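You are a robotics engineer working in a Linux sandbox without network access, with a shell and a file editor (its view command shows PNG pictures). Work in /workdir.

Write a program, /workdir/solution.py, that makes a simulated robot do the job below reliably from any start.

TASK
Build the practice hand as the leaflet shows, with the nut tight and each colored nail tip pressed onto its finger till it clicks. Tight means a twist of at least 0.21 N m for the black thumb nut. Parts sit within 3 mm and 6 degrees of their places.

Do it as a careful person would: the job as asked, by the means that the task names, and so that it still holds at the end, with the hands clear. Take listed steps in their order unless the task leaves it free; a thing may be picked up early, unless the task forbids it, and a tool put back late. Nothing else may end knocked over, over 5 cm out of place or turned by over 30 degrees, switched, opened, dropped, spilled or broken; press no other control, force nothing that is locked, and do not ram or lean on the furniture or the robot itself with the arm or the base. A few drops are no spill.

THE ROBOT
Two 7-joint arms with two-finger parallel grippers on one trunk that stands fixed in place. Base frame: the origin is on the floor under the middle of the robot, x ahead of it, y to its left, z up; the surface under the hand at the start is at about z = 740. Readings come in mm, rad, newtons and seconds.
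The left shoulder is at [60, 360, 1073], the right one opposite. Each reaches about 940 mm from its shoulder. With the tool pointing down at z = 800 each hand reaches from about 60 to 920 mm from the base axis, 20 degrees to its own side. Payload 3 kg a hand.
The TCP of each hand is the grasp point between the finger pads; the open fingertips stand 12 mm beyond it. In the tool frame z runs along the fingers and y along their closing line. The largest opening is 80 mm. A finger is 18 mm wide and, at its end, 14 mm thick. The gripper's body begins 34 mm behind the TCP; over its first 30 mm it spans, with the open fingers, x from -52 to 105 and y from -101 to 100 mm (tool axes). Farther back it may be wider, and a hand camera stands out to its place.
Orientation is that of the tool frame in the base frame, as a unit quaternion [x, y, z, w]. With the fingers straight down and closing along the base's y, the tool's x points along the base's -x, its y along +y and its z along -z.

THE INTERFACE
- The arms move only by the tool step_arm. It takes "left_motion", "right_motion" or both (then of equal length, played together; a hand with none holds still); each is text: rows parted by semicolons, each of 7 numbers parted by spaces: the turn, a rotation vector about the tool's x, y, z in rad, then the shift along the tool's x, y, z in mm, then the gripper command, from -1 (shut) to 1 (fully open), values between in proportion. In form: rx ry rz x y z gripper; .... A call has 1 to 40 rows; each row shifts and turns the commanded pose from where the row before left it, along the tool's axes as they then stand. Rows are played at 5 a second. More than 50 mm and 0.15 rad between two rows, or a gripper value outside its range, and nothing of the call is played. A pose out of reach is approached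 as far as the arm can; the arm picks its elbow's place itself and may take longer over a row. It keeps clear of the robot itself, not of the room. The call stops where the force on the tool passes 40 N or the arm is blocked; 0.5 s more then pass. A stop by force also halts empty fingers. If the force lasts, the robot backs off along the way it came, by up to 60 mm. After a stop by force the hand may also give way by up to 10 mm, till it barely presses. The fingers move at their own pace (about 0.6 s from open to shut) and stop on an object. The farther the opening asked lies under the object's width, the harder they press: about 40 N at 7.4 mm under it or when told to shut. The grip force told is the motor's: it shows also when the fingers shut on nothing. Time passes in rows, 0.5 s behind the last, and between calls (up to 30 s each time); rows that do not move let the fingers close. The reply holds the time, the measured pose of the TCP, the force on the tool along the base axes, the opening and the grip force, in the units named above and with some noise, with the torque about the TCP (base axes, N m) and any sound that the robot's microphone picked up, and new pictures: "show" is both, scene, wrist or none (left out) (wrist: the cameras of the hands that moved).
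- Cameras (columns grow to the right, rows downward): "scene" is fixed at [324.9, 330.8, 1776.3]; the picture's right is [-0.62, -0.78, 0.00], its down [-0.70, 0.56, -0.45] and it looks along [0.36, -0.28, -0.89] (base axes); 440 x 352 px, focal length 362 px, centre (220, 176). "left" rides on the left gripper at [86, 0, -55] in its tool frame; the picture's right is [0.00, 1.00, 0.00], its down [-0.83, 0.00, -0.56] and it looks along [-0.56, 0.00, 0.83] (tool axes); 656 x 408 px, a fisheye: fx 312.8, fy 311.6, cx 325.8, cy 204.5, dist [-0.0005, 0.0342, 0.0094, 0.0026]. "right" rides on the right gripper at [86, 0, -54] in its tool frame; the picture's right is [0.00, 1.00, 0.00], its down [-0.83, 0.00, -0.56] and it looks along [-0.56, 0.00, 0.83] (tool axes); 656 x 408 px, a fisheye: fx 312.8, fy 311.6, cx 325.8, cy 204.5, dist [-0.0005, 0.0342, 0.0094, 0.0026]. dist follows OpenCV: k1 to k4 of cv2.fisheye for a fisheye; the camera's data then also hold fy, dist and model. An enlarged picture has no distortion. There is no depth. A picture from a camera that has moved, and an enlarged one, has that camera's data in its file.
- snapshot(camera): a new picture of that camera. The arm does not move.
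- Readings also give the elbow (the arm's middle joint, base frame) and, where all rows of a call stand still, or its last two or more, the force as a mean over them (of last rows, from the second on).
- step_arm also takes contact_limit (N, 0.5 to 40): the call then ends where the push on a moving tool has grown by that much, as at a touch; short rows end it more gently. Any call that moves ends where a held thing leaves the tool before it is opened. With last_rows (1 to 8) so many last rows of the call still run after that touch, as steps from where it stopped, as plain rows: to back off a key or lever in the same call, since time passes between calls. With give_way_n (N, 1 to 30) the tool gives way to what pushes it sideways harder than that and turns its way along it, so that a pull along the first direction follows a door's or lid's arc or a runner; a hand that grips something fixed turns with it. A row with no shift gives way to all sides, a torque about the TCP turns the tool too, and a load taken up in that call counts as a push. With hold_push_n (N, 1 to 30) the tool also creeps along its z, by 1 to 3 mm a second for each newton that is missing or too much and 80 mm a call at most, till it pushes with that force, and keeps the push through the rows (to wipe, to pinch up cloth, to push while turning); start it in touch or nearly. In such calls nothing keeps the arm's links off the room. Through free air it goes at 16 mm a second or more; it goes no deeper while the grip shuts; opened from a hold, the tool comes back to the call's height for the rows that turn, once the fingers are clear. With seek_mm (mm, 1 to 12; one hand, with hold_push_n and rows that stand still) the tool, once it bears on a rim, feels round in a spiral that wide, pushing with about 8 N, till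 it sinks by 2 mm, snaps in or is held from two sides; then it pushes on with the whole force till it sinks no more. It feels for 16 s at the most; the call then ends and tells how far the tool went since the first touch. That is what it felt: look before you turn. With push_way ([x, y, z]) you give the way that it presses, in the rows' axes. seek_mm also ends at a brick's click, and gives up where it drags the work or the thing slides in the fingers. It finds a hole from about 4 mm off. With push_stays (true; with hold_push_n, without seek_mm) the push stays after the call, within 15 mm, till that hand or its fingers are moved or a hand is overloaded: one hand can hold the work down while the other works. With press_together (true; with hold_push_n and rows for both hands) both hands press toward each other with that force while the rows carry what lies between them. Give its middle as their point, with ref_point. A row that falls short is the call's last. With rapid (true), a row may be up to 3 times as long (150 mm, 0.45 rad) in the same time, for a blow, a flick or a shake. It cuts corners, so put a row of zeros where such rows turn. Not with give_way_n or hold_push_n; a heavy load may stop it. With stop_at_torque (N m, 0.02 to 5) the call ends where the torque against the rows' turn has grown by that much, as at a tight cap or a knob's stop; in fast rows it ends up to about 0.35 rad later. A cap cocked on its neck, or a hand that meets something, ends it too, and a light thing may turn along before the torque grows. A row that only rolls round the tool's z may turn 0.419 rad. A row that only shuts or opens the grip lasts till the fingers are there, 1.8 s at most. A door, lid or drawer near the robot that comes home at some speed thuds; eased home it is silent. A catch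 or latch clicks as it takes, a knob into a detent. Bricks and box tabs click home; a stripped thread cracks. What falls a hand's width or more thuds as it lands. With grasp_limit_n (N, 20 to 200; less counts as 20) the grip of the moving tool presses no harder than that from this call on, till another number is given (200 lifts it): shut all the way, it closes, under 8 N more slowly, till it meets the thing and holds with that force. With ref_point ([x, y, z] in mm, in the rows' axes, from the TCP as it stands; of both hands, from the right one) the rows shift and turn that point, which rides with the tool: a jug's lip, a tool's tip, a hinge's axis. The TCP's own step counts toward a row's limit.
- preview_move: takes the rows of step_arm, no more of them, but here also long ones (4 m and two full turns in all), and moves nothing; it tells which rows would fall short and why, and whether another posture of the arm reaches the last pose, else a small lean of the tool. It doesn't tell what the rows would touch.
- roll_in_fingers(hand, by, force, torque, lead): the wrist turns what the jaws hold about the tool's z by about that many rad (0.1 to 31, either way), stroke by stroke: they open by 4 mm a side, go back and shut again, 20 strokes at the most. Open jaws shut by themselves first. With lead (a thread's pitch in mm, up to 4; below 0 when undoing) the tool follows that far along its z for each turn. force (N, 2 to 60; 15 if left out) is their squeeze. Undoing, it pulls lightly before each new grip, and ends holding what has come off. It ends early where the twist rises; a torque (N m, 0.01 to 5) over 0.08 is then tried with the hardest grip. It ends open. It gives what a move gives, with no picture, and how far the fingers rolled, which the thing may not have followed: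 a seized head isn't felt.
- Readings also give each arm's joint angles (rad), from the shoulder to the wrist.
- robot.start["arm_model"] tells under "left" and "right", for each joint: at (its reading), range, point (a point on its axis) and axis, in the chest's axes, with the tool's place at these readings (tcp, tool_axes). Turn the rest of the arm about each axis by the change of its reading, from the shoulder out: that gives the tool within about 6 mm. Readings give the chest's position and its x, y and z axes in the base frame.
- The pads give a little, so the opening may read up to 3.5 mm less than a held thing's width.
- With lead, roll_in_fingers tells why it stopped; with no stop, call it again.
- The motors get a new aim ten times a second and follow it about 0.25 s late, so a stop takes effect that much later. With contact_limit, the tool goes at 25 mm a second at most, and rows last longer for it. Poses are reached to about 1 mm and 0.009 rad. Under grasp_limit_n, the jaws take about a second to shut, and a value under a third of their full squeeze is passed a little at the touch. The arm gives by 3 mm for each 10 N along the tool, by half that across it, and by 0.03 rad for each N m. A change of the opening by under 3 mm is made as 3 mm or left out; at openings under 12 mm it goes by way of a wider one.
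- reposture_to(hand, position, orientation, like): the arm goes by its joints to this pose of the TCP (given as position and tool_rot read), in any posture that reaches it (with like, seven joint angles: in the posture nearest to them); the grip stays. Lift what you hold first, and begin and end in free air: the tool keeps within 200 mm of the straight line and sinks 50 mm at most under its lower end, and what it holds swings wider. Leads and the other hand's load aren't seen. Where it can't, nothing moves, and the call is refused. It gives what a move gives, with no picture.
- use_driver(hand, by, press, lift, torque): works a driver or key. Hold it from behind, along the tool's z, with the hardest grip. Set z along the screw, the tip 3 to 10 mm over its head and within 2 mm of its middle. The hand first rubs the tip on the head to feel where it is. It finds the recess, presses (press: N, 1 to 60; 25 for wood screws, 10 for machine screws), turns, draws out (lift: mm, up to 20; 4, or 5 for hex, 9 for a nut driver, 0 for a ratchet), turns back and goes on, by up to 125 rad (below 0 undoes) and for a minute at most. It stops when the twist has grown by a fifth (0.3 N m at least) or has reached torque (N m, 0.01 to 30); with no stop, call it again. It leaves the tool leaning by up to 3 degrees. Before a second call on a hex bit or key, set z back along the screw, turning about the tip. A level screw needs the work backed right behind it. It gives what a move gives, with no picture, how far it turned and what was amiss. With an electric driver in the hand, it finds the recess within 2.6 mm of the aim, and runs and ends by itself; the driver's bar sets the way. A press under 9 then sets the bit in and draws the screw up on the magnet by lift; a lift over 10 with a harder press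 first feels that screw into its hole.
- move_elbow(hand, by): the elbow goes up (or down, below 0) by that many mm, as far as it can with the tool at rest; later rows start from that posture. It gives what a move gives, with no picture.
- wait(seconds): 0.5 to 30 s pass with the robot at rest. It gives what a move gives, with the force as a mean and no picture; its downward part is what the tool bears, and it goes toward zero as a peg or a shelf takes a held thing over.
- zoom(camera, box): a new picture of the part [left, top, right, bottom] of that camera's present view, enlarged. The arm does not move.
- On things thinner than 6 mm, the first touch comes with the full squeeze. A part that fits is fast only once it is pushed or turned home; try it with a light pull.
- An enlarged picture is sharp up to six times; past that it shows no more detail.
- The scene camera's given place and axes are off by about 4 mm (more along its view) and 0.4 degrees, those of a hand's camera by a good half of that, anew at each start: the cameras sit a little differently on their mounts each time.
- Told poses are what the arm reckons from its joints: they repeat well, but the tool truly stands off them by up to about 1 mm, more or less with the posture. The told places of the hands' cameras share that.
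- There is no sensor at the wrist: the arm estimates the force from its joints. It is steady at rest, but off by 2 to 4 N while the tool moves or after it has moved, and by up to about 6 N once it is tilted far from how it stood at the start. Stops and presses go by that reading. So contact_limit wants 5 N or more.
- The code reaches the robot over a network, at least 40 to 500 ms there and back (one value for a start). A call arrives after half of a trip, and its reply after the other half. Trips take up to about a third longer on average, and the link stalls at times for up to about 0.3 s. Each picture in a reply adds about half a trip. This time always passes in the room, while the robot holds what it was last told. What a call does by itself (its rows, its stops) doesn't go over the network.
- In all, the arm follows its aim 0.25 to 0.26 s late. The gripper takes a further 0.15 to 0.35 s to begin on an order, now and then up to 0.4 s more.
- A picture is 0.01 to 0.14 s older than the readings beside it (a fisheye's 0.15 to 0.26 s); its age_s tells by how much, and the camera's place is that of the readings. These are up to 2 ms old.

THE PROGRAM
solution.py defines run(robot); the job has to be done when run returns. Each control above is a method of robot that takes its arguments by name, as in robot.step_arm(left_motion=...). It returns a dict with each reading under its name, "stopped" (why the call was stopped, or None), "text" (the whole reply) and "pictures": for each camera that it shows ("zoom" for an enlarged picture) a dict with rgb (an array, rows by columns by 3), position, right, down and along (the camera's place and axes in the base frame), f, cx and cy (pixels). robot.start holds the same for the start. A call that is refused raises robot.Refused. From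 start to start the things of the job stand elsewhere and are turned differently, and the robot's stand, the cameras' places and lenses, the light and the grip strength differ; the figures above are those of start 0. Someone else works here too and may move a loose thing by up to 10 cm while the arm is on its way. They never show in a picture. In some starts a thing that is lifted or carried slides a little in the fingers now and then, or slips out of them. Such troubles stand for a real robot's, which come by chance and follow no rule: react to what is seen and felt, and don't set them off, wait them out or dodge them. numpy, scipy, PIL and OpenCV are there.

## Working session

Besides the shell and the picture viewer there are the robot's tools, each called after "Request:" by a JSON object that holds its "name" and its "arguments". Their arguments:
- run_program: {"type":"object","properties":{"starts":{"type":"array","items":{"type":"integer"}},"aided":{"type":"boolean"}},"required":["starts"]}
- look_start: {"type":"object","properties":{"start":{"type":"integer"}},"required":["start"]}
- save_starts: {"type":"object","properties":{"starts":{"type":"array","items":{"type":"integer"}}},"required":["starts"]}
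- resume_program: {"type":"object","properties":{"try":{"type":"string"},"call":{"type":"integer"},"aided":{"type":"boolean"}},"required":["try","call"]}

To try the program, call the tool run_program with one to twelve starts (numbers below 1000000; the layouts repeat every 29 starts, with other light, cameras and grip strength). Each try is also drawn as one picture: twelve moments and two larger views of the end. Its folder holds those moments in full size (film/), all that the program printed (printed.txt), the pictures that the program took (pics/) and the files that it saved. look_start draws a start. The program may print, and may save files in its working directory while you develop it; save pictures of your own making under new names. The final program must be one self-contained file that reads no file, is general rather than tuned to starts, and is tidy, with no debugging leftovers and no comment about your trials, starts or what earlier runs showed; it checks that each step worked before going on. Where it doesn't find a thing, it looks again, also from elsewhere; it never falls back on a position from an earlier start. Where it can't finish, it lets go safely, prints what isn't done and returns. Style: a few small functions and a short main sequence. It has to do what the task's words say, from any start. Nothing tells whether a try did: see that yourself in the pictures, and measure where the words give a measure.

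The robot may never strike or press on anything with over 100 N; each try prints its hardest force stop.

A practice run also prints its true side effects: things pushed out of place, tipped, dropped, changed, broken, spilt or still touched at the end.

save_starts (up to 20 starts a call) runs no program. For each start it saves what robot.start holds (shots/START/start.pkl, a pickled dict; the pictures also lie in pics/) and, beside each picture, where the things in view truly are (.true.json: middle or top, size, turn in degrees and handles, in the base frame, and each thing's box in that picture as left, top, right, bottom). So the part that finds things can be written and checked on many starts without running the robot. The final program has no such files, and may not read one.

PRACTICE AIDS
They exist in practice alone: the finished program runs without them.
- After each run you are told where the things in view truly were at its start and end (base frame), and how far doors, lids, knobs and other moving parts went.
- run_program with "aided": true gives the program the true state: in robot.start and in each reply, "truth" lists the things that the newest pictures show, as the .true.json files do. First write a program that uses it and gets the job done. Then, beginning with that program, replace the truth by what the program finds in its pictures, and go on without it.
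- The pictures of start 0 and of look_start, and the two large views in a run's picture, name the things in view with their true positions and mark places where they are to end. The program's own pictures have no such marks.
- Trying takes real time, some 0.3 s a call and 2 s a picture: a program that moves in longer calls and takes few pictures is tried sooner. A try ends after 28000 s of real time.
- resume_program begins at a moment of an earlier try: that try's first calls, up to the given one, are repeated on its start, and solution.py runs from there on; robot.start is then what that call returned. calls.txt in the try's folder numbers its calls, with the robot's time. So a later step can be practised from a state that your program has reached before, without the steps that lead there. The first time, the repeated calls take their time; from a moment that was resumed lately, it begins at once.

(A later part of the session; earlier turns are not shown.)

```bash
cd /workdir; ls; wc -l src/*.py; cat mkfinal.sh
```

```text
after.sh
calL.pkl
calL2.pkl
dev.py
devfit.py
e1.py
e2.py
e3.py
e4.py
e5.py
ed.py
ends035.txt
ends036.txt
exp1.py
fing.pkl
fing2.pkl
fit2.py
fit2_stand.py
fit3.py
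fit_cover.py
fit_fing.py
fit_fing2.py
fit_jaw.py
fit_nail.py
fit_palm.py
fit_stand.py
lay.py
layouts.pkl
lg.sh
lib0.py
meas.py
mk.sh
mkfinal.sh
mklay.py
mont.py
nail.pkl
nailstat.py
old
pics
pk.py
plan.py
pos8.pkl
runs
s1.txt
s2.txt
shots
simplan.py
solution.py
src
st1.py
stand.pkl
start0
t1.py
t10.py
t11.py
t12.py
t13.py
t14.pkl
t14.py
t15.py
t16.py
t17.py
t18.py
t19.py
t2.py
t20.py
t21.py
t22.py
t23.py
t24.py
t25.py
t26.py
t27.py
t27b.py
t28.py
t29.py
t3.py
t30.py
t31.py
t4.py
t5.py
t6.py
t7.py
t8.py
t9.py
tools.py
track.py
unused.py
v
vv.py
   61 src/a_base.py
  219 src/b_shapes.py
  177 src/c_fit.py
   57 src/d_spot.py
  131 src/e_arm.py
  316 src/f_bench.py
  362 src/g_pick.py
  155 src/h_build.py
   63 src/i_main.py
   62 src/x_hooks.py
   12 src/y_exp.py
   20 src/y_fault.py
    6 src/y_full.py
   22 src/y_rack.py
 1663 total
#!/bin/bash
cat src/[a-w]_*.py | grep -v ' #D$' > solution.py; python3 -c "import ast;ast.parse(open('solution.py').read())"; python3 -m pyflakes solution.py 2>/dev/null; wc -l solution.py
```

```bash
cd /workdir; cat src/h_build.py; cat src/i_main.py
```

```text
# ---------------------------------------------------------------- building parts in

def measure(bench, arm, name):
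    """Finds the part in the jaws and its seat in one picture, so that the arm's own errors cancel."""
    view, jaws = arm.zoom(), arm.jaws()
    part = Body(SHAPES[name], view.gripper @ arm.held.pose)
    bench.anchor(view, [jaws, part])
    base = base_of(name)
    if base != 'stand':
        bench.placed[base].doubt = (1, 1, .2, .05, .05, 1)
        locate(view, [bench.placed[base], part, jaws, *bench.known(base)])
    if name in NAILS:
        view = arm.zoom(np.vstack([outline(part), apply(seat(bench, name), part.shape.cloud)]))
        bench.placed[base].doubt = (.5, .5, .1, .05, .05, .2)
        locate(view, [bench.placed[base], part, jaws, *bench.known(base)])
    return hold_in_view(bench, arm, name, view)


def line_up(bench, arm, name):
    """Brings the part near its seat and tells where the gripper has to go from there."""
    ahead, height = HANDLING[name].hover
    hover = raised(seated_gripper(bench, arm, name, arm.held.pose), height) @ frame(ahead)
    if norm(arm.pose[:2, 3] - hover[:2, 3]) > 10:
        bench.travel(arm, hover)
    else:
        arm.move(hover, step=10)
    measure(bench, arm, name)
    goal = seated_gripper(bench, arm, name, arm.held.pose)
    if goal[2, 2] < np.cos(np.radians(24)):
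        raise Lost('it has turned in the jaws')
    return goal


def wiggle_in(arm, rim, radius):
    """Sinks past a rim on a star of short strokes, which makes up for the errors of eye and arm."""
    arm.move(raised(rim, 3), step=5, onward=True, contact_limit=9)
    if arm.pose[2, 3] < rim[2, 3] + 5:
        points = [frame(*apply(frame(rz=160 * k), (radius, 0, -.5 - k / 6))) @ rim for k in range(10)]
        arm.move(*points, raised(rim, -2), step=.7 * radius, onward=True)


def click_on(arm):
    """Presses the nail tip in the jaws down, and tells whether it has clicked."""
    for force in (13, 18, 22):
        if not arm.heard:
            arm.play([[0] * 6] * 10, hold_push_n=force)
    return bool(arm.heard)


def lower(bench, arm, name):
    """Lowers the part in the jaws onto its pins or into its slot, and tells how it sits there."""
    how = HANDLING[name]
    for _ in range(1 if name in NAILS else 3):
        goal, radius = line_up(bench, arm, name), (1.4, 1.9, 2.4)[bench.misses[name] % 3]
        arm.move(raised(goal, how.hover[1]), step=10)
        arm.heard = ''
        for rim in how.rims:
            wiggle_in(arm, raised(goal, rim), radius)
            log('circled',vector(inv(goal)@arm.pose),arm.read('force')) #D
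        arm.move(raised(goal, -1), step=2, onward=True, contact_limit=7)
        log('lower',name,radius,'left',vector(inv(goal)@arm.pose),'held',vector(arm.held.pose)) #D
        clicked = name in NAILS and click_on(arm)
        part = measure(bench, arm, name)
        off = vector(inv(seat(bench, name)) @ part.pose)
        log('off',off) #D
        if clicked or name not in NAILS and off[2] < (9 if name == 'nut' else 2):
            return part
        bench.misses[name] += 1
        arm.move(raised(arm.pose, how.hover[1] - (arm.pose[2, 3] - goal[2, 3])), step=4)
    raise Lost('it does not go in')


def true_up(bench, arm, name, part):
    """Swings a seated finger or nail tip, and its base with it, to the middle of their play."""
    base = bench.placed[base_of(name)]
    for _ in range(2):
        now, wanted = (apply(inv(base.pose) @ pose, part.shape.middle)[:2] @ (1, 1j)
                       for pose in (part.pose, seat(bench, name, ideal=True)))
        log('TRUE',name,'lateral %.1f'%(np.angle(wanted / now) * abs(now)),'base',vector(inv(seat(bench,base_of(name),True))@base.pose),arm.read('force')) #D
        if abs(np.angle(wanted / now) * now) < 1:
            return
        swing = base.pose @ frame(rz=np.angle(wanted / now, deg=True)) @ inv(base.pose)
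        arm.move(raised(arm.pose, GIVE * max(0, arm.read('force')[2])))
        log('  eased',arm.read('force')) #D
        arm.move(swing @ arm.pose, step=1, contact_limit=6)
        base.pose = swing @ base.pose
        part = measure(bench, arm, name)
    log('TRUE end',name,vector(inv(seat(bench,name,True))@part.pose),arm.read('force')) #D


def twist(arm, by, torque):
    """Turns the nut by so many rad at most, and tells whether it has taken this torque in N m."""
    arm.reply = arm.robot.roll_in_fingers(hand=arm.side, by=by, force=15, torque=torque, lead=1.25)
    log('rolled',torque,arm.reply.get('fingers rolled'),arm.reply['stopped']) #D
    return 'torque asked' in (arm.reply['stopped'] or '')


def square_up(bench, arm):
    """Sets the jaws upright round the nut if they lean or have wandered off the stud."""
    x, y, z = (seat(bench, 'nut') @ grip_on('nut', 0))[:3, 3]
    upright = frame(x, y, np.clip(arm.pose[2, 3], z, z + 8), rz=heading(arm.pose))
    log('square',vector(inv(upright)@arm.pose)) #D
    if norm(vector(inv(upright) @ arm.pose)) > 3.5:
        arm.set_jaws(50)
        arm.move(upright, step=3, contact_limit=9)


def tighten(bench, arm):
    """Spins the nut down and pulls it tight, less hard if the jaws slide; tells whether it is as tight as asked."""
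    arm.held = None
    for _ in range(7):
        square_up(bench, arm)
        if twist(arm, 25, .15) and any(twist(arm, 1, torque) for torque in (.3, .27, .24)):
            return True
    return False


def check(bench, arm, name):
    """Makes sure that the part has stayed in its seat."""
    arm.opening = 60
    arm.move(raised(arm.pose, 10))
    view, jaws = arm.zoom(), arm.jaws()
    bench.anchor(view, [jaws, Body(SHAPES[name], seat(bench, name))])
    part = Body(SHAPES[name], seat(bench, name), (1, 1, 1, 1, 1, 2))
    locate(view, [part, jaws, *bench.known()])
    off = vector(inv(seat(bench, name)) @ part.pose)
    log(name,'OFF',off,'sup %.2f'%part.support); truth(name,part.pose) #D
    if part.support < .5 or norm(off[:3]) > 3 or off[2] > 2.2:
        raise Failed('it is not down on the cover') if name == 'nut' else Lost('it has not stayed in its seat', part.pose)
    bench.placed[name] = part


def build_in(bench, name):
    """Takes one part from where it lies to its seat."""
    arm = pick(bench, name)
    part = lower(bench, arm, name)
    if base_of(name) != 'stand':
        with suppress(Lost):
            true_up(bench, arm, name, part)
    loose = name == 'nut' and not tighten(bench, arm)
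    arm.let_go()
    if loose:
        raise Failed('it does not get tight')
    check(bench, arm, name)


def fetch_out(bench, name):
    """Moves a part that lies close behind the stand, while there is nothing on that to hinder the gripper."""
    for guess in bench.guesses[name][:1]:
        x, y, _ = apply(inv(bench.placed['stand'].pose) @ guess, SHAPES[name].middle)
        if x > 62 and abs(y) < 120:
            part = bench.find(name)
            transfer(bench, name, part, obstacles(bench, part))


# ---------------------------------------------------------------- the job

def insist(step, bench, name):
    """Does a step with a part, and starts it over whenever the part gets lost on the way."""
    log('=====',step.__name__,name) #D
    _TAG[0]=name #D
    for _ in range(12):
        try:
            for arm in bench.arms:
                if arm.held:
                    set_aside(bench, arm, name)
            return step(bench, name)
        except Lost as trouble:
            reason, *whereabouts = trouble.args
            print(f'{name}: {reason}; looking for it again')
            log('LOST',name,reason) #D
            bench.guesses[name][:0] = whereabouts
            bench.upset.add(name)
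    raise Failed('it gets lost again and again')


def prepare(bench):
    """Finds what lies where and how the cameras sit, and clears the gap behind the stand."""
    if not any(bench.survey(shift) for shift in OUTLOOKS):
        raise Failed('the stand or the leaflet is nowhere to be seen')
    for arm in reversed(bench.arms):
        if not any(bench.calibrate(arm, turn) for turn in (0, 25, -20)):
            raise Failed(f'the {arm.side} camera does not make out the stand')
    row = sorted((name for name in NAILS if bench.guesses[name]), key=lambda name: bench.guesses[name][0][1, 3])
    if len(row) == len(NAILS):
        insist(Bench.find, bench, row[2])   # the middle one tells where the rack lies
    dump(bench,'cal') #D
    for name in PARTS[:-len(NAILS)]:
        with suppress(Failed):
            insist(fetch_out, bench, name)


def withdraw(bench):
    """Lays down whatever is still in the jaws and takes both arms away."""
    for arm in bench.arms:
        if arm.held:
            with suppress(Failed, Lost):
                set_aside(bench, arm, next(name for name in PARTS if SHAPES[name] is arm.held.shape))
    for arm in bench.arms:
        bench.park(arm)


def run(robot):
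    bench = Bench(robot)
    try:
        prepare(bench)
        for name in PARTS:
            insist(build_in, bench, name)
            dump(bench,name) #D
        print('The hand is built.')
    except (Failed, Lost, robot.Refused) as trouble:
        log('EXC',tb()) #D
        print('Not done:', ', '.join(name for name in PARTS if name not in bench.placed), '-', trouble.args[0])
    finally:
        _end(bench) #D
        withdraw(bench)
```

```bash
cd /workdir; cat src/g_pick.py
```

```text
# ---------------------------------------------------------------- picking parts up

@dataclass
class Handling:
    places: tuple   # where along it the jaws can take it; the first is the one to build it in
    height: float   # of these places
    yaws: tuple     # of the gripper as it builds the part in, the better one first
    rims: tuple     # how high over its seat it meets the edges of its pins or its slot
    hover: tuple    # from how far ahead of its seat and how high over it the camera sees both


HANDLING = {
    'palm': Handling((33, 44), 10, (180,), (STUD_TOP, COVER_TOP), (50, STUD_TOP + 10)),
    'cover': Handling((33, 44), 6, (180,), (STUD_TOP - PALM_TOP, COVER_TOP - PALM_TOP), (50, STUD_TOP - PALM_TOP + 10)),
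    'nut': Handling((0,), 8, tuple(range(0, 360, 20)), (STUD_TOP - COVER_TOP,), (0, 40)),
    **{name: Handling((-at, -15, -30, 8 - FINGERS[name].length), 7, (180, 0) if name == 'thumb' else (180,), (6,), (0, 16))
       for name, at in (('index', 28), ('thumb', 30), ('little', 24), ('ring', 64), ('middle', 70))},
    **{colour: Handling((-3,), 5.5, (0, 180), (4,), (0, 26)) for colour in NAILS},
}
BITE = frame(z=-7)   # the place between the pads that does the holding


@dataclass
class Way:
    """How an arm takes hold of a part."""
    arm: Arm
    grip: np.ndarray   # the gripper's pose in the part's frame once the jaws are shut
    pose: np.ndarray   # where the open gripper goes
    opening: float


def base_of(name):
    return NAILS.get(name, 'palm' if name in FINGERS else 'stand')


def seat(bench, name, ideal=False):
    """Where the part is to end: on its base as that sits, or ideally with all in the middle of its play."""
    base = base_of(name)
    pose = bench.placed[base].pose if base == 'stand' or base in bench.placed and not ideal else seat(bench, base, ideal)
    if name in NAILS:
        return pose @ frame(FINGERS[base].peg, 0, NAIL_BED)
    if name in FINGERS:
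        return pose @ slot_pose(name) @ frame(z=PAD_TOP, rz=FINGERS[name].splay)
    return pose @ frame(z={'palm': 0, 'cover': PALM_TOP, 'nut': COVER_TOP}[name])


def seated_gripper(bench, arm, name, held):
    """Where the gripper has to be for a part that it holds like this to sit in its seat."""
    pose = seat(bench, name) @ inv(held)
    if name == 'nut':
        pose = frame(*seat(bench, name)[:3, 3], rz=arm.wrist_zero(pose) + 45 * arm.outward + heading(held)) @ inv(held)
    return pose


def roll_of(name, pose):
    """How far a part is rolled over, on its long axis if it has one; a slant does not count."""
    if name == 'nut':
        return 90 * round(np.arctan2(norm(pose[2, :2]), pose[2, 2]) / (np.pi / 2))
    roll = np.degrees(np.arctan2(pose[2, 1], pose[2, 2]))
    if name in NAILS:
        return 180 * (abs(roll) > 90)
    return roll if name in FINGERS and abs(roll) > 8 else 0


def grip_on(name, yaw, pitch=0, place=None, roll=0):
    """The gripper's pose in the frame of a part that it holds from above while that lies in this roll."""
    how = HANDLING[name]
    spot = frame(how.places[0] if place is None else place, 0, how.height, rz=yaw)
    return SHAPES[name].rolled(-roll) @ spot @ frame(ry=pitch) @ inv(BITE)


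def between_jaws(shape, grip):
    """The points of a part that lie between the jaws of a gripper with this pose in its frame."""
    return shape.cloud[abs(apply(inv(grip), shape.cloud)[:, 0]) < 10]


def span(shape, grip):
    return 2 * abs(apply(inv(grip), between_jaws(shape, grip))[:, 1]).max()


def stance(bench, arm, part, grip, points, skew=np.eye(4)):
    """The way to this grip, with the jaws raised till they are free; None unless they reach the part's lower third."""
    open_grip = grip @ BITE @ skew @ inv(BITE)
    pose = part.pose @ open_grip
    if arm.spare_reach(pose) < 0 or span(part.shape, open_grip) > 72:
        return None
    heights = apply(part.pose, between_jaws(part.shape, grip))[:, 2]
    for play in (14, 7):
        opening, way = min(80, span(part.shape, open_grip) + play), None
        for lift in (5, 4, 3, 2, 1, 0):
            there = raised(pose, lift)
            tips = lowest(there, jaw_boxes(opening))
            if min(tips - .5, lowest(there, GRIPPER_BODY) - 6) < bench.table or collides(there, opening, points, 5):
                break
            if tips < heights.min() + np.ptp(heights) / 3:
                way = Way(arm, grip, there, opening)
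        if way:
            return way
    return None


def direct_grips(bench, name):
    """(cost, arm, grip) for each way of holding the part in which it can be built in."""
    how, things = HANDLING[name], np.vstack([bench.assembly(), outline(bench.placed['leaflet'])])
    for arm, yaw, pitch in product(bench.arms, how.yaws, (0,) if name == 'nut' else range(-15, 16, 3)):
        grip = grip_on(name, yaw, pitch)
        end = seated_gripper(bench, arm, name, inv(grip))
        if arm.spare_reach(end) >= 0 and not collides(end, span(SHAPES[name], grip), things[things[:, 2] > end[2, 3] + 12], 5):
            yield abs(pitch) + 8 * how.yaws.index(yaw) * (name != 'nut') + max(0, 5 - arm.spare_reach(end) / 6), arm, grip


def best_way(bench, part, grips, points):
    """The best way that there is to one of these (cost, arm, grip), or None; raised jaws hold less surely."""
    def cost(way):
        pose = part.pose @ way.grip
        return max(0, 5 - way.arm.spare_reach(pose) / 6) + abs(heading(pose)) / 90 + 4 * (way.pose - pose)[2, 3]
    ways = [(bias, stance(bench, arm, part, grip, points)) for bias, arm, grip in grips]
    return min(((bias + cost(way), way) for bias, way in ways if way), key=lambda pair: pair[0], default=(0, None))[1]


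def awkward_ways(bench, name, part, points):
    """Each way to lift the part at all, the mildest first; leaning into a rolled finger begins to turn it up."""
    def cost(pitch, lean, swivel, place):
        return abs(pitch) + 2.5 * abs(lean - wanted) + abs(swivel) * (.5 + abs(place - part.shape.middle[0]) / 50)
    how, roll = HANDLING[name], roll_of(name, part.pose)
    wanted = np.clip(roll, -12, 12) * (name in FINGERS)
    yaws, pitches = how.yaws if name == 'nut' else (0, 180), range(-15, 16, 3) if name in NAILS else range(-36, 37, 3)
    swivels = range(-60, 61, 15) if name in FINGERS else (0, -12, 12) if name in ('palm', 'cover') else (0,)
    choices = sorted(product(pitches, (0,) if name in NAILS else range(-12, 13, 6), swivels, how.places), key=lambda choice: cost(*choice))
    for (pitch, lean, swivel, place), yaw, arm in product(choices, yaws, bench.arms):
        skew = frame(ry=-pitch) @ frame(rz=swivel) @ frame(ry=pitch)
        way = stance(bench, arm, part, grip_on(name, yaw, pitch, place, roll - lean), points, skew)
        if way:
            yield way


def bare_places(bench, name, near, points):
    """Level poses with room round them for the part and the jaws, the nearest first."""
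    shape = SHAPES[name]
    places = grid((440, 700), (-420, 420), bench.table, 30)
    places = places[KDTree(points[:, :2]).query(places[:, :2])[0] > norm(np.ptp(shape.cloud[:, :2], axis=0)) / 2 + 30]
    poses = [frame(*place, rz=yaw) @ frame(*-shape.middle[:2]) for place in places for yaw in range(0, 360, 30)]
    near = near @ shape.rolled(-roll_of(name, near))
    return sorted(poses, key=lambda pose: norm((pose - near)[:2, 3]) + abs(wrap(heading(pose) - heading(near))) / 2)


def obstacles(bench, part):
    """Points on all that the gripper must not touch when it takes this part; its shadow does not count."""
    loose = bench.clutter[KDTree(outline(part)[:, :2]).query(bench.clutter[:, :2])[0] > 14]
    return np.vstack([loose + (0, 0, 6), loose - (0, 0, 4), *map(outline, bench.placed.values())])


def grasp(bench, name, part, way):
    """Takes the part after a look from above and another from between the jaws, and lifts it a little."""
    arm, before, offset = way.arm, centre(part), inv(part.pose) @ way.pose
    arm.opening, part.doubt = way.opening, (1.5, 1.5, .8, .01, .01, 2)
    bench.travel(arm, raised(way.pose, 80))
    locate(arm.zoom(outline(part)), [part, arm.jaws(), *bench.known()])
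    if part.support < .5 or norm(centre(part) - before) > 6:
        raise Lost('it has been moved')
    there = part.pose @ offset
    bench.fumbles += 1
    arm.move(there @ frame(z=24), step=15)
    arm.move(there, step=3, contact_limit=9)
    if arm.pose[2, 3] > there[2, 3] + 2.5:
        raise Lost('something is in the way of the jaws')
    locate(arm.zoom(outline(part)), [part, arm.jaws(), *bench.known()])
    truth(name,part.pose) #D
    if part.support < .35:
        raise Lost('it has been moved')
    if norm((part.pose @ offset - arm.pose)[:3, 3] * (1, 1, 2)) > 1.5:
        log('  correct',(part.pose @ offset - arm.pose)[:3, 3]) #D
        arm.move(part.pose @ offset, step=3, contact_limit=7)
    x, _, z = apply(inv(arm.pose @ BITE) @ part.pose @ way.grip, BITE[:3, 3])
    arm.set_jaws(0)
    if not .6 < arm.read('width') / span(part.shape, way.grip) < 1.2:
        arm.let_go(way.opening)
        raise Lost('the jaws did not get it')
    arm.held = Body(part.shape, frame(x, 0, z) @ inv(way.grip))
    bench.clutter = bench.clutter[KDTree(outline(part)[:, :2]).query(bench.clutter[:, :2])[0] > 14 * (name not in NAILS)]
    arm.move(raised(arm.pose, 8), step=3)
    bench.fumbles = 0


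def hold_in_view(bench, arm, name, view):
    """Finds how the part lies in the jaws, where it may have slid."""
    part, doubt = None, (1.5, .4, .3 if name in NAILS else 1, .5, 1.5, .6)
    for slides, sags in (((0,), (0, -4, 4)), ((0, -5, 5, -10, 10), (0, -6, 6, -12, 12)), ((0,), range(-40, 41, 8))):
        starts = [view.gripper @ frame(x) @ BITE @ frame(ry=sag) @ inv(BITE) @ arm.held.pose for x in slides for sag in sags]
        rival = best_fit(view, SHAPES[name], starts, doubt, [arm.jaws(), *bench.known()])
        part = rival if part is None or rival.support > part.support + .03 else part
        if part.support > (.92 if name in NAILS else .8):
            break
    log('measure',name,'slid',vector(inv(BITE)@inv(view.gripper)@part.pose@inv(arm.held.pose)@BITE),'sup %.2f'%part.support); truth(name,part.pose) #D
    if part.support > .5:
        arm.held.pose = inv(view.gripper) @ part.pose
    return part


def good_place(bench, name, arm, grip, places, points):
    """The pose in the first of these places in which the arm can let the part go, so that it is easy to get at; or None."""
    shape, roll = SHAPES[name], roll_of(name, inv(grip))
    lying = shape.rolled(roll - np.clip(roll, -20, 20) * (name in FINGERS))
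    lying = raised(lying, -min(lowest(lying, [shape.cloud]), lowest(lying @ grip, GRIPPER_BODY) - 6.5,
                               lowest(lying @ grip, jaw_boxes(span(shape, grip) + 7)) - 1))
    grips = sorted(direct_grips(bench, name), key=lambda choice: choice[0])
    grips = [choice for choice in grips if choice[0] < grips[0][0] + 4]
    for place in places:
        there = place @ lying @ grip
        if arm.spare_reach(there) > 20 and not collides(there, span(shape, grip) + 14, points, 5) \
                and best_way(bench, Body(shape, place), grips, points):
            return place @ lying
    return None


def set_aside(bench, arm, name):
    """Lays the part in the jaws on the table; a rolled finger is turned toward upright as far as the gripper can lean."""
    part, grip = Body(arm.held.shape, arm.pose @ arm.held.pose), inv(arm.held.pose)
    points = obstacles(bench, part)
    pose = good_place(bench, name, arm, grip, bare_places(bench, name, part.pose, points), points)
    if pose is None:
        raise Failed('there is no room to lay it down')
    log('ASIDE',name,vector(pose),'roll %.0f'%roll_of(name,pose),'drop %.1f'%(lowest(pose,[part.shape.cloud])-bench.table)) #D
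    bench.travel(arm, raised(pose @ grip, 18))
    arm.move(raised(pose @ grip, -4), step=3, contact_limit=6)
    log('  down',arm.pose[2,3]-(pose@grip)[2,3],'gap %.1f'%(lowest(arm.pose@arm.held.pose,[part.shape.cloud])-bench.table)) #D
    arm.let_go(arm.read('width') + 14)
    bench.guesses[name].insert(0, raised(pose, -lowest(pose, [part.shape.cloud]) + bench.table))


def roll_in_jaws(bench, arm):
    """Finds how far the closing jaws have rolled the part."""
    shape, pose = arm.held.shape, arm.pose @ arm.held.pose
    view = arm.zoom(apply(pose, shape.cloud))
    part = best_fit(view, shape, [pose @ shape.rolled(roll) for roll in range(-45, 46, 15)], (1.5, 1, 1.5, 6, 2, 1),
                    [arm.jaws(), *bench.known()])
    log('ROLLINJAWS',vector(inv(pose)@part.pose),'sup %.2f'%part.support); truth(_name(part),part.pose) #D
    if part.support > .6:
        arm.held.pose = inv(view.gripper) @ part.pose


def transfer(bench, name, part, points):
    """Takes the part in any way there is and lays it down where it is easy to get at; tells whether there was a way."""
    places = bare_places(bench, name, part.pose, points)
    for way in islice(awkward_ways(bench, name, part, points), 12):
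        if good_place(bench, name, way.arm, way.grip, places, points) is not None:
            log('TRANSFER',name,way.arm.side,'roll %.0f'%roll_of(name,part.pose),'grip',vector(way.grip),'there',vector(inv(part.pose@way.grip)@way.pose),'open %.0f'%way.opening) #D
            grasp(bench, name, part, way)
            if name in FINGERS and roll_of(name, inv(way.grip)):
                roll_in_jaws(bench, way.arm)
            set_aside(bench, way.arm, name)
            return True
    return False


def open_shifts(bench, name, part, points):
    """Shifts that take a part toward room and within reach, the best first; a nut on its rim is to tip onto its collar."""
    def cost(shift):
        crowding = sum(np.mean(1 / (1 + walls.query(cloud + share * shift)[0])) for share in (.125, .5, 1))
        stretch = min(bench.cramped(arm, (centre(part) + shift)[None])[0] for arm in bench.arms)
        been_there = any(norm(part.pose[:2, 3] + shift[:2] - pose[:2, 3]) < 30 for pose in bench.guesses[name])
        return crowding + max(stretch, 0) / 400 + been_there / 4 + (name == 'nut') * shift @ part.pose[:3, 2] / 40
    cloud = outline(part)
    walls = KDTree(points[points[:, 2] > cloud[:, 2].min() + 3])
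    return sorted(circle(0, 40, 0, 24)[1:], key=cost)[:12]


def strokes(name, part, shift):
    """(pose, shift, press) for the shut jaws: low behind the part to push it, or else with an edge on its top to drag it."""
    cloud, ahead = outline(part), frame(*centre(part)[:2], rz=np.degrees(np.arctan2(shift[1], shift[0])))
    back, _, low = apply(inv(ahead), cloud).min(0)
    heights = () if name == 'nut' else np.arange(low + 2, cloud[:, 2].max() - 2, 3)
    for height, aside, yaw in product(heights, (0, -5, 5), range(0, 360, 90)):
        yield ahead @ frame(back - (17 if yaw % 180 else 11.5), aside, height + TIP, rz=yaw), 1.4 * shift, 0
    top = frame(*centre(part)[:2], cloud[norm((cloud - centre(part))[:, :2], axis=1) < 6, 2].max())
    for pitch, yaw, side in product(range(0, 37, 6), sorted(range(-165, 181, 15), key=abs), (1, -1)):
        yield top @ frame(rz=yaw) @ frame(ry=side * pitch) @ frame(-side * 7, 0, TIP), shift, 2


def free_strokes(bench, name, part, points):
    """Each (arm, pose, shift, press) of a stroke on which the gripper touches nothing but the part."""
    for way in open_shifts(bench, name, part, points):
        for (pose, shift, press), arm in product(strokes(name, part, way), bench.arms):
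            stops = [frame(*share * shift) @ pose for share in (0, .125, .3, .5, .75, 1)]
            if lowest(pose, GRIPPER_BODY) > bench.table + 9 and all(
                    arm.spare_reach(stop) > 0 and not collides(stop, 0, points, 5) for stop in stops):
                log('DRAG',name,arm.side,'press',press,'pose',vector(pose),'way',shift) #D
                yield arm, pose, frame(*shift), press


def draw_out(bench, name, part, points):
    """Pushes or drags a part into the open that the jaws cannot take as it lies."""
    arm, pose, shift, press = next(free_strokes(bench, name, part, points), (None,) * 4)
    if arm is None:
        raise Failed('there is no way to get at it')
    arm.opening = 0
    bench.travel(arm, raised(pose, 14))
    arm.move(raised(pose, -2 * press), step=2, contact_limit=6)
    log('  touch',(arm.pose-pose)[:3,3]) #D
    if arm.pose[2, 3] < pose[2, 3] + 2 * (1 + press):
        start = raised(arm.pose, -press)
        arm.move(start, shift @ start, step=3)
    log('  dragged',(arm.pose-pose)[:3,3],arm.read('force')) #D
    arm.move(raised(arm.pose, 30), step=6)
    bench.guesses[name].insert(0, shift @ part.pose)
    bench.upset.add(name)


def hand_over(bench, name, part, points):
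    """Turns a nail tip or the nut over by passing it to the other hand; tells whether there was room to take it."""
    grips = [grip_on(name, yaw, 0, part.shape.middle[0], 180) for yaw in HANDLING[name].yaws]
    way = best_way(bench, part, list(product([0], bench.arms, grips)), points)
    if way is None:
        return False
    giver, taker = way.arm, next(arm for arm in bench.arms if arm is not way.arm)
    log('HAND',name,giver.side) #D
    grasp(bench, name, part, way)
    meeting = frame(480, 0, bench.table + 135)
    bench.travel(giver, meeting @ frame(rx=-90 * giver.outward) @ inv(BITE))
    hold_in_view(bench, giver, name, giver.zoom(apply(giver.pose @ giver.held.pose, part.shape.cloud)))
    if abs(centre(giver.held)[0]) > 2.5:
        raise Lost('it has slid in the jaws')
    there = giver.pose @ frame(*centre(giver.held), rx=180) @ frame(rz=90 * giver.outward) @ inv(BITE)
    taker.opening = 45
    log('  meet',vector(giver.pose),vector(there),giver.read('joint angles')) #D
    taker.move(raised(there @ frame(z=60), 60), there @ frame(z=60), there @ frame(z=20))
    log('  near',vector(inv(there)@taker.pose),taker.read('joint angles'),taker.reply['text'][-200:]) #D
    taker.move(there, step=4, contact_limit=7)
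    log('  there',vector(inv(there)@taker.pose)); save(taker.zoom(),name) #D
    taker.set_jaws(0)
    log('  shut',taker.read('width'),taker.read('force'),giver.read('force')) #D
    if abs(taker.read('width') - np.ptp(part.shape.cloud[:, 0]) + 1) > 3:
        taker.let_go(45)
        raise Lost('the other hand did not get it')
    taker.held = Body(part.shape, inv(taker.pose) @ giver.pose @ giver.held.pose)
    giver.let_go(30)
    save(taker.zoom(),name) #D
    set_aside(bench, taker, name)
    bench.park(taker)
    return True


def pick(bench, name):
    """Gets the part into the jaws of an arm that can build it in."""
    for _ in range(12):
        part = bench.find(name)
        points, roll = obstacles(bench, part), roll_of(name, part.pose)
        on_post, on_rim = bench.on_post(name, part), name == 'nut' and roll == 90
        if on_post or bench.fumbles < 2 and not on_rim:
            way = not roll and best_way(bench, part, direct_grips(bench, name), points)
            if way:
                grasp(bench, name, part, way)
                return way.arm
            if roll and name not in FINGERS and hand_over(bench, name, part, points) or transfer(bench, name, part, points):
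                continue
        if on_post:
            break
        bench.fumbles = 0
        draw_out(bench, name, part, points)
    raise Failed('there is no way to take it')
```

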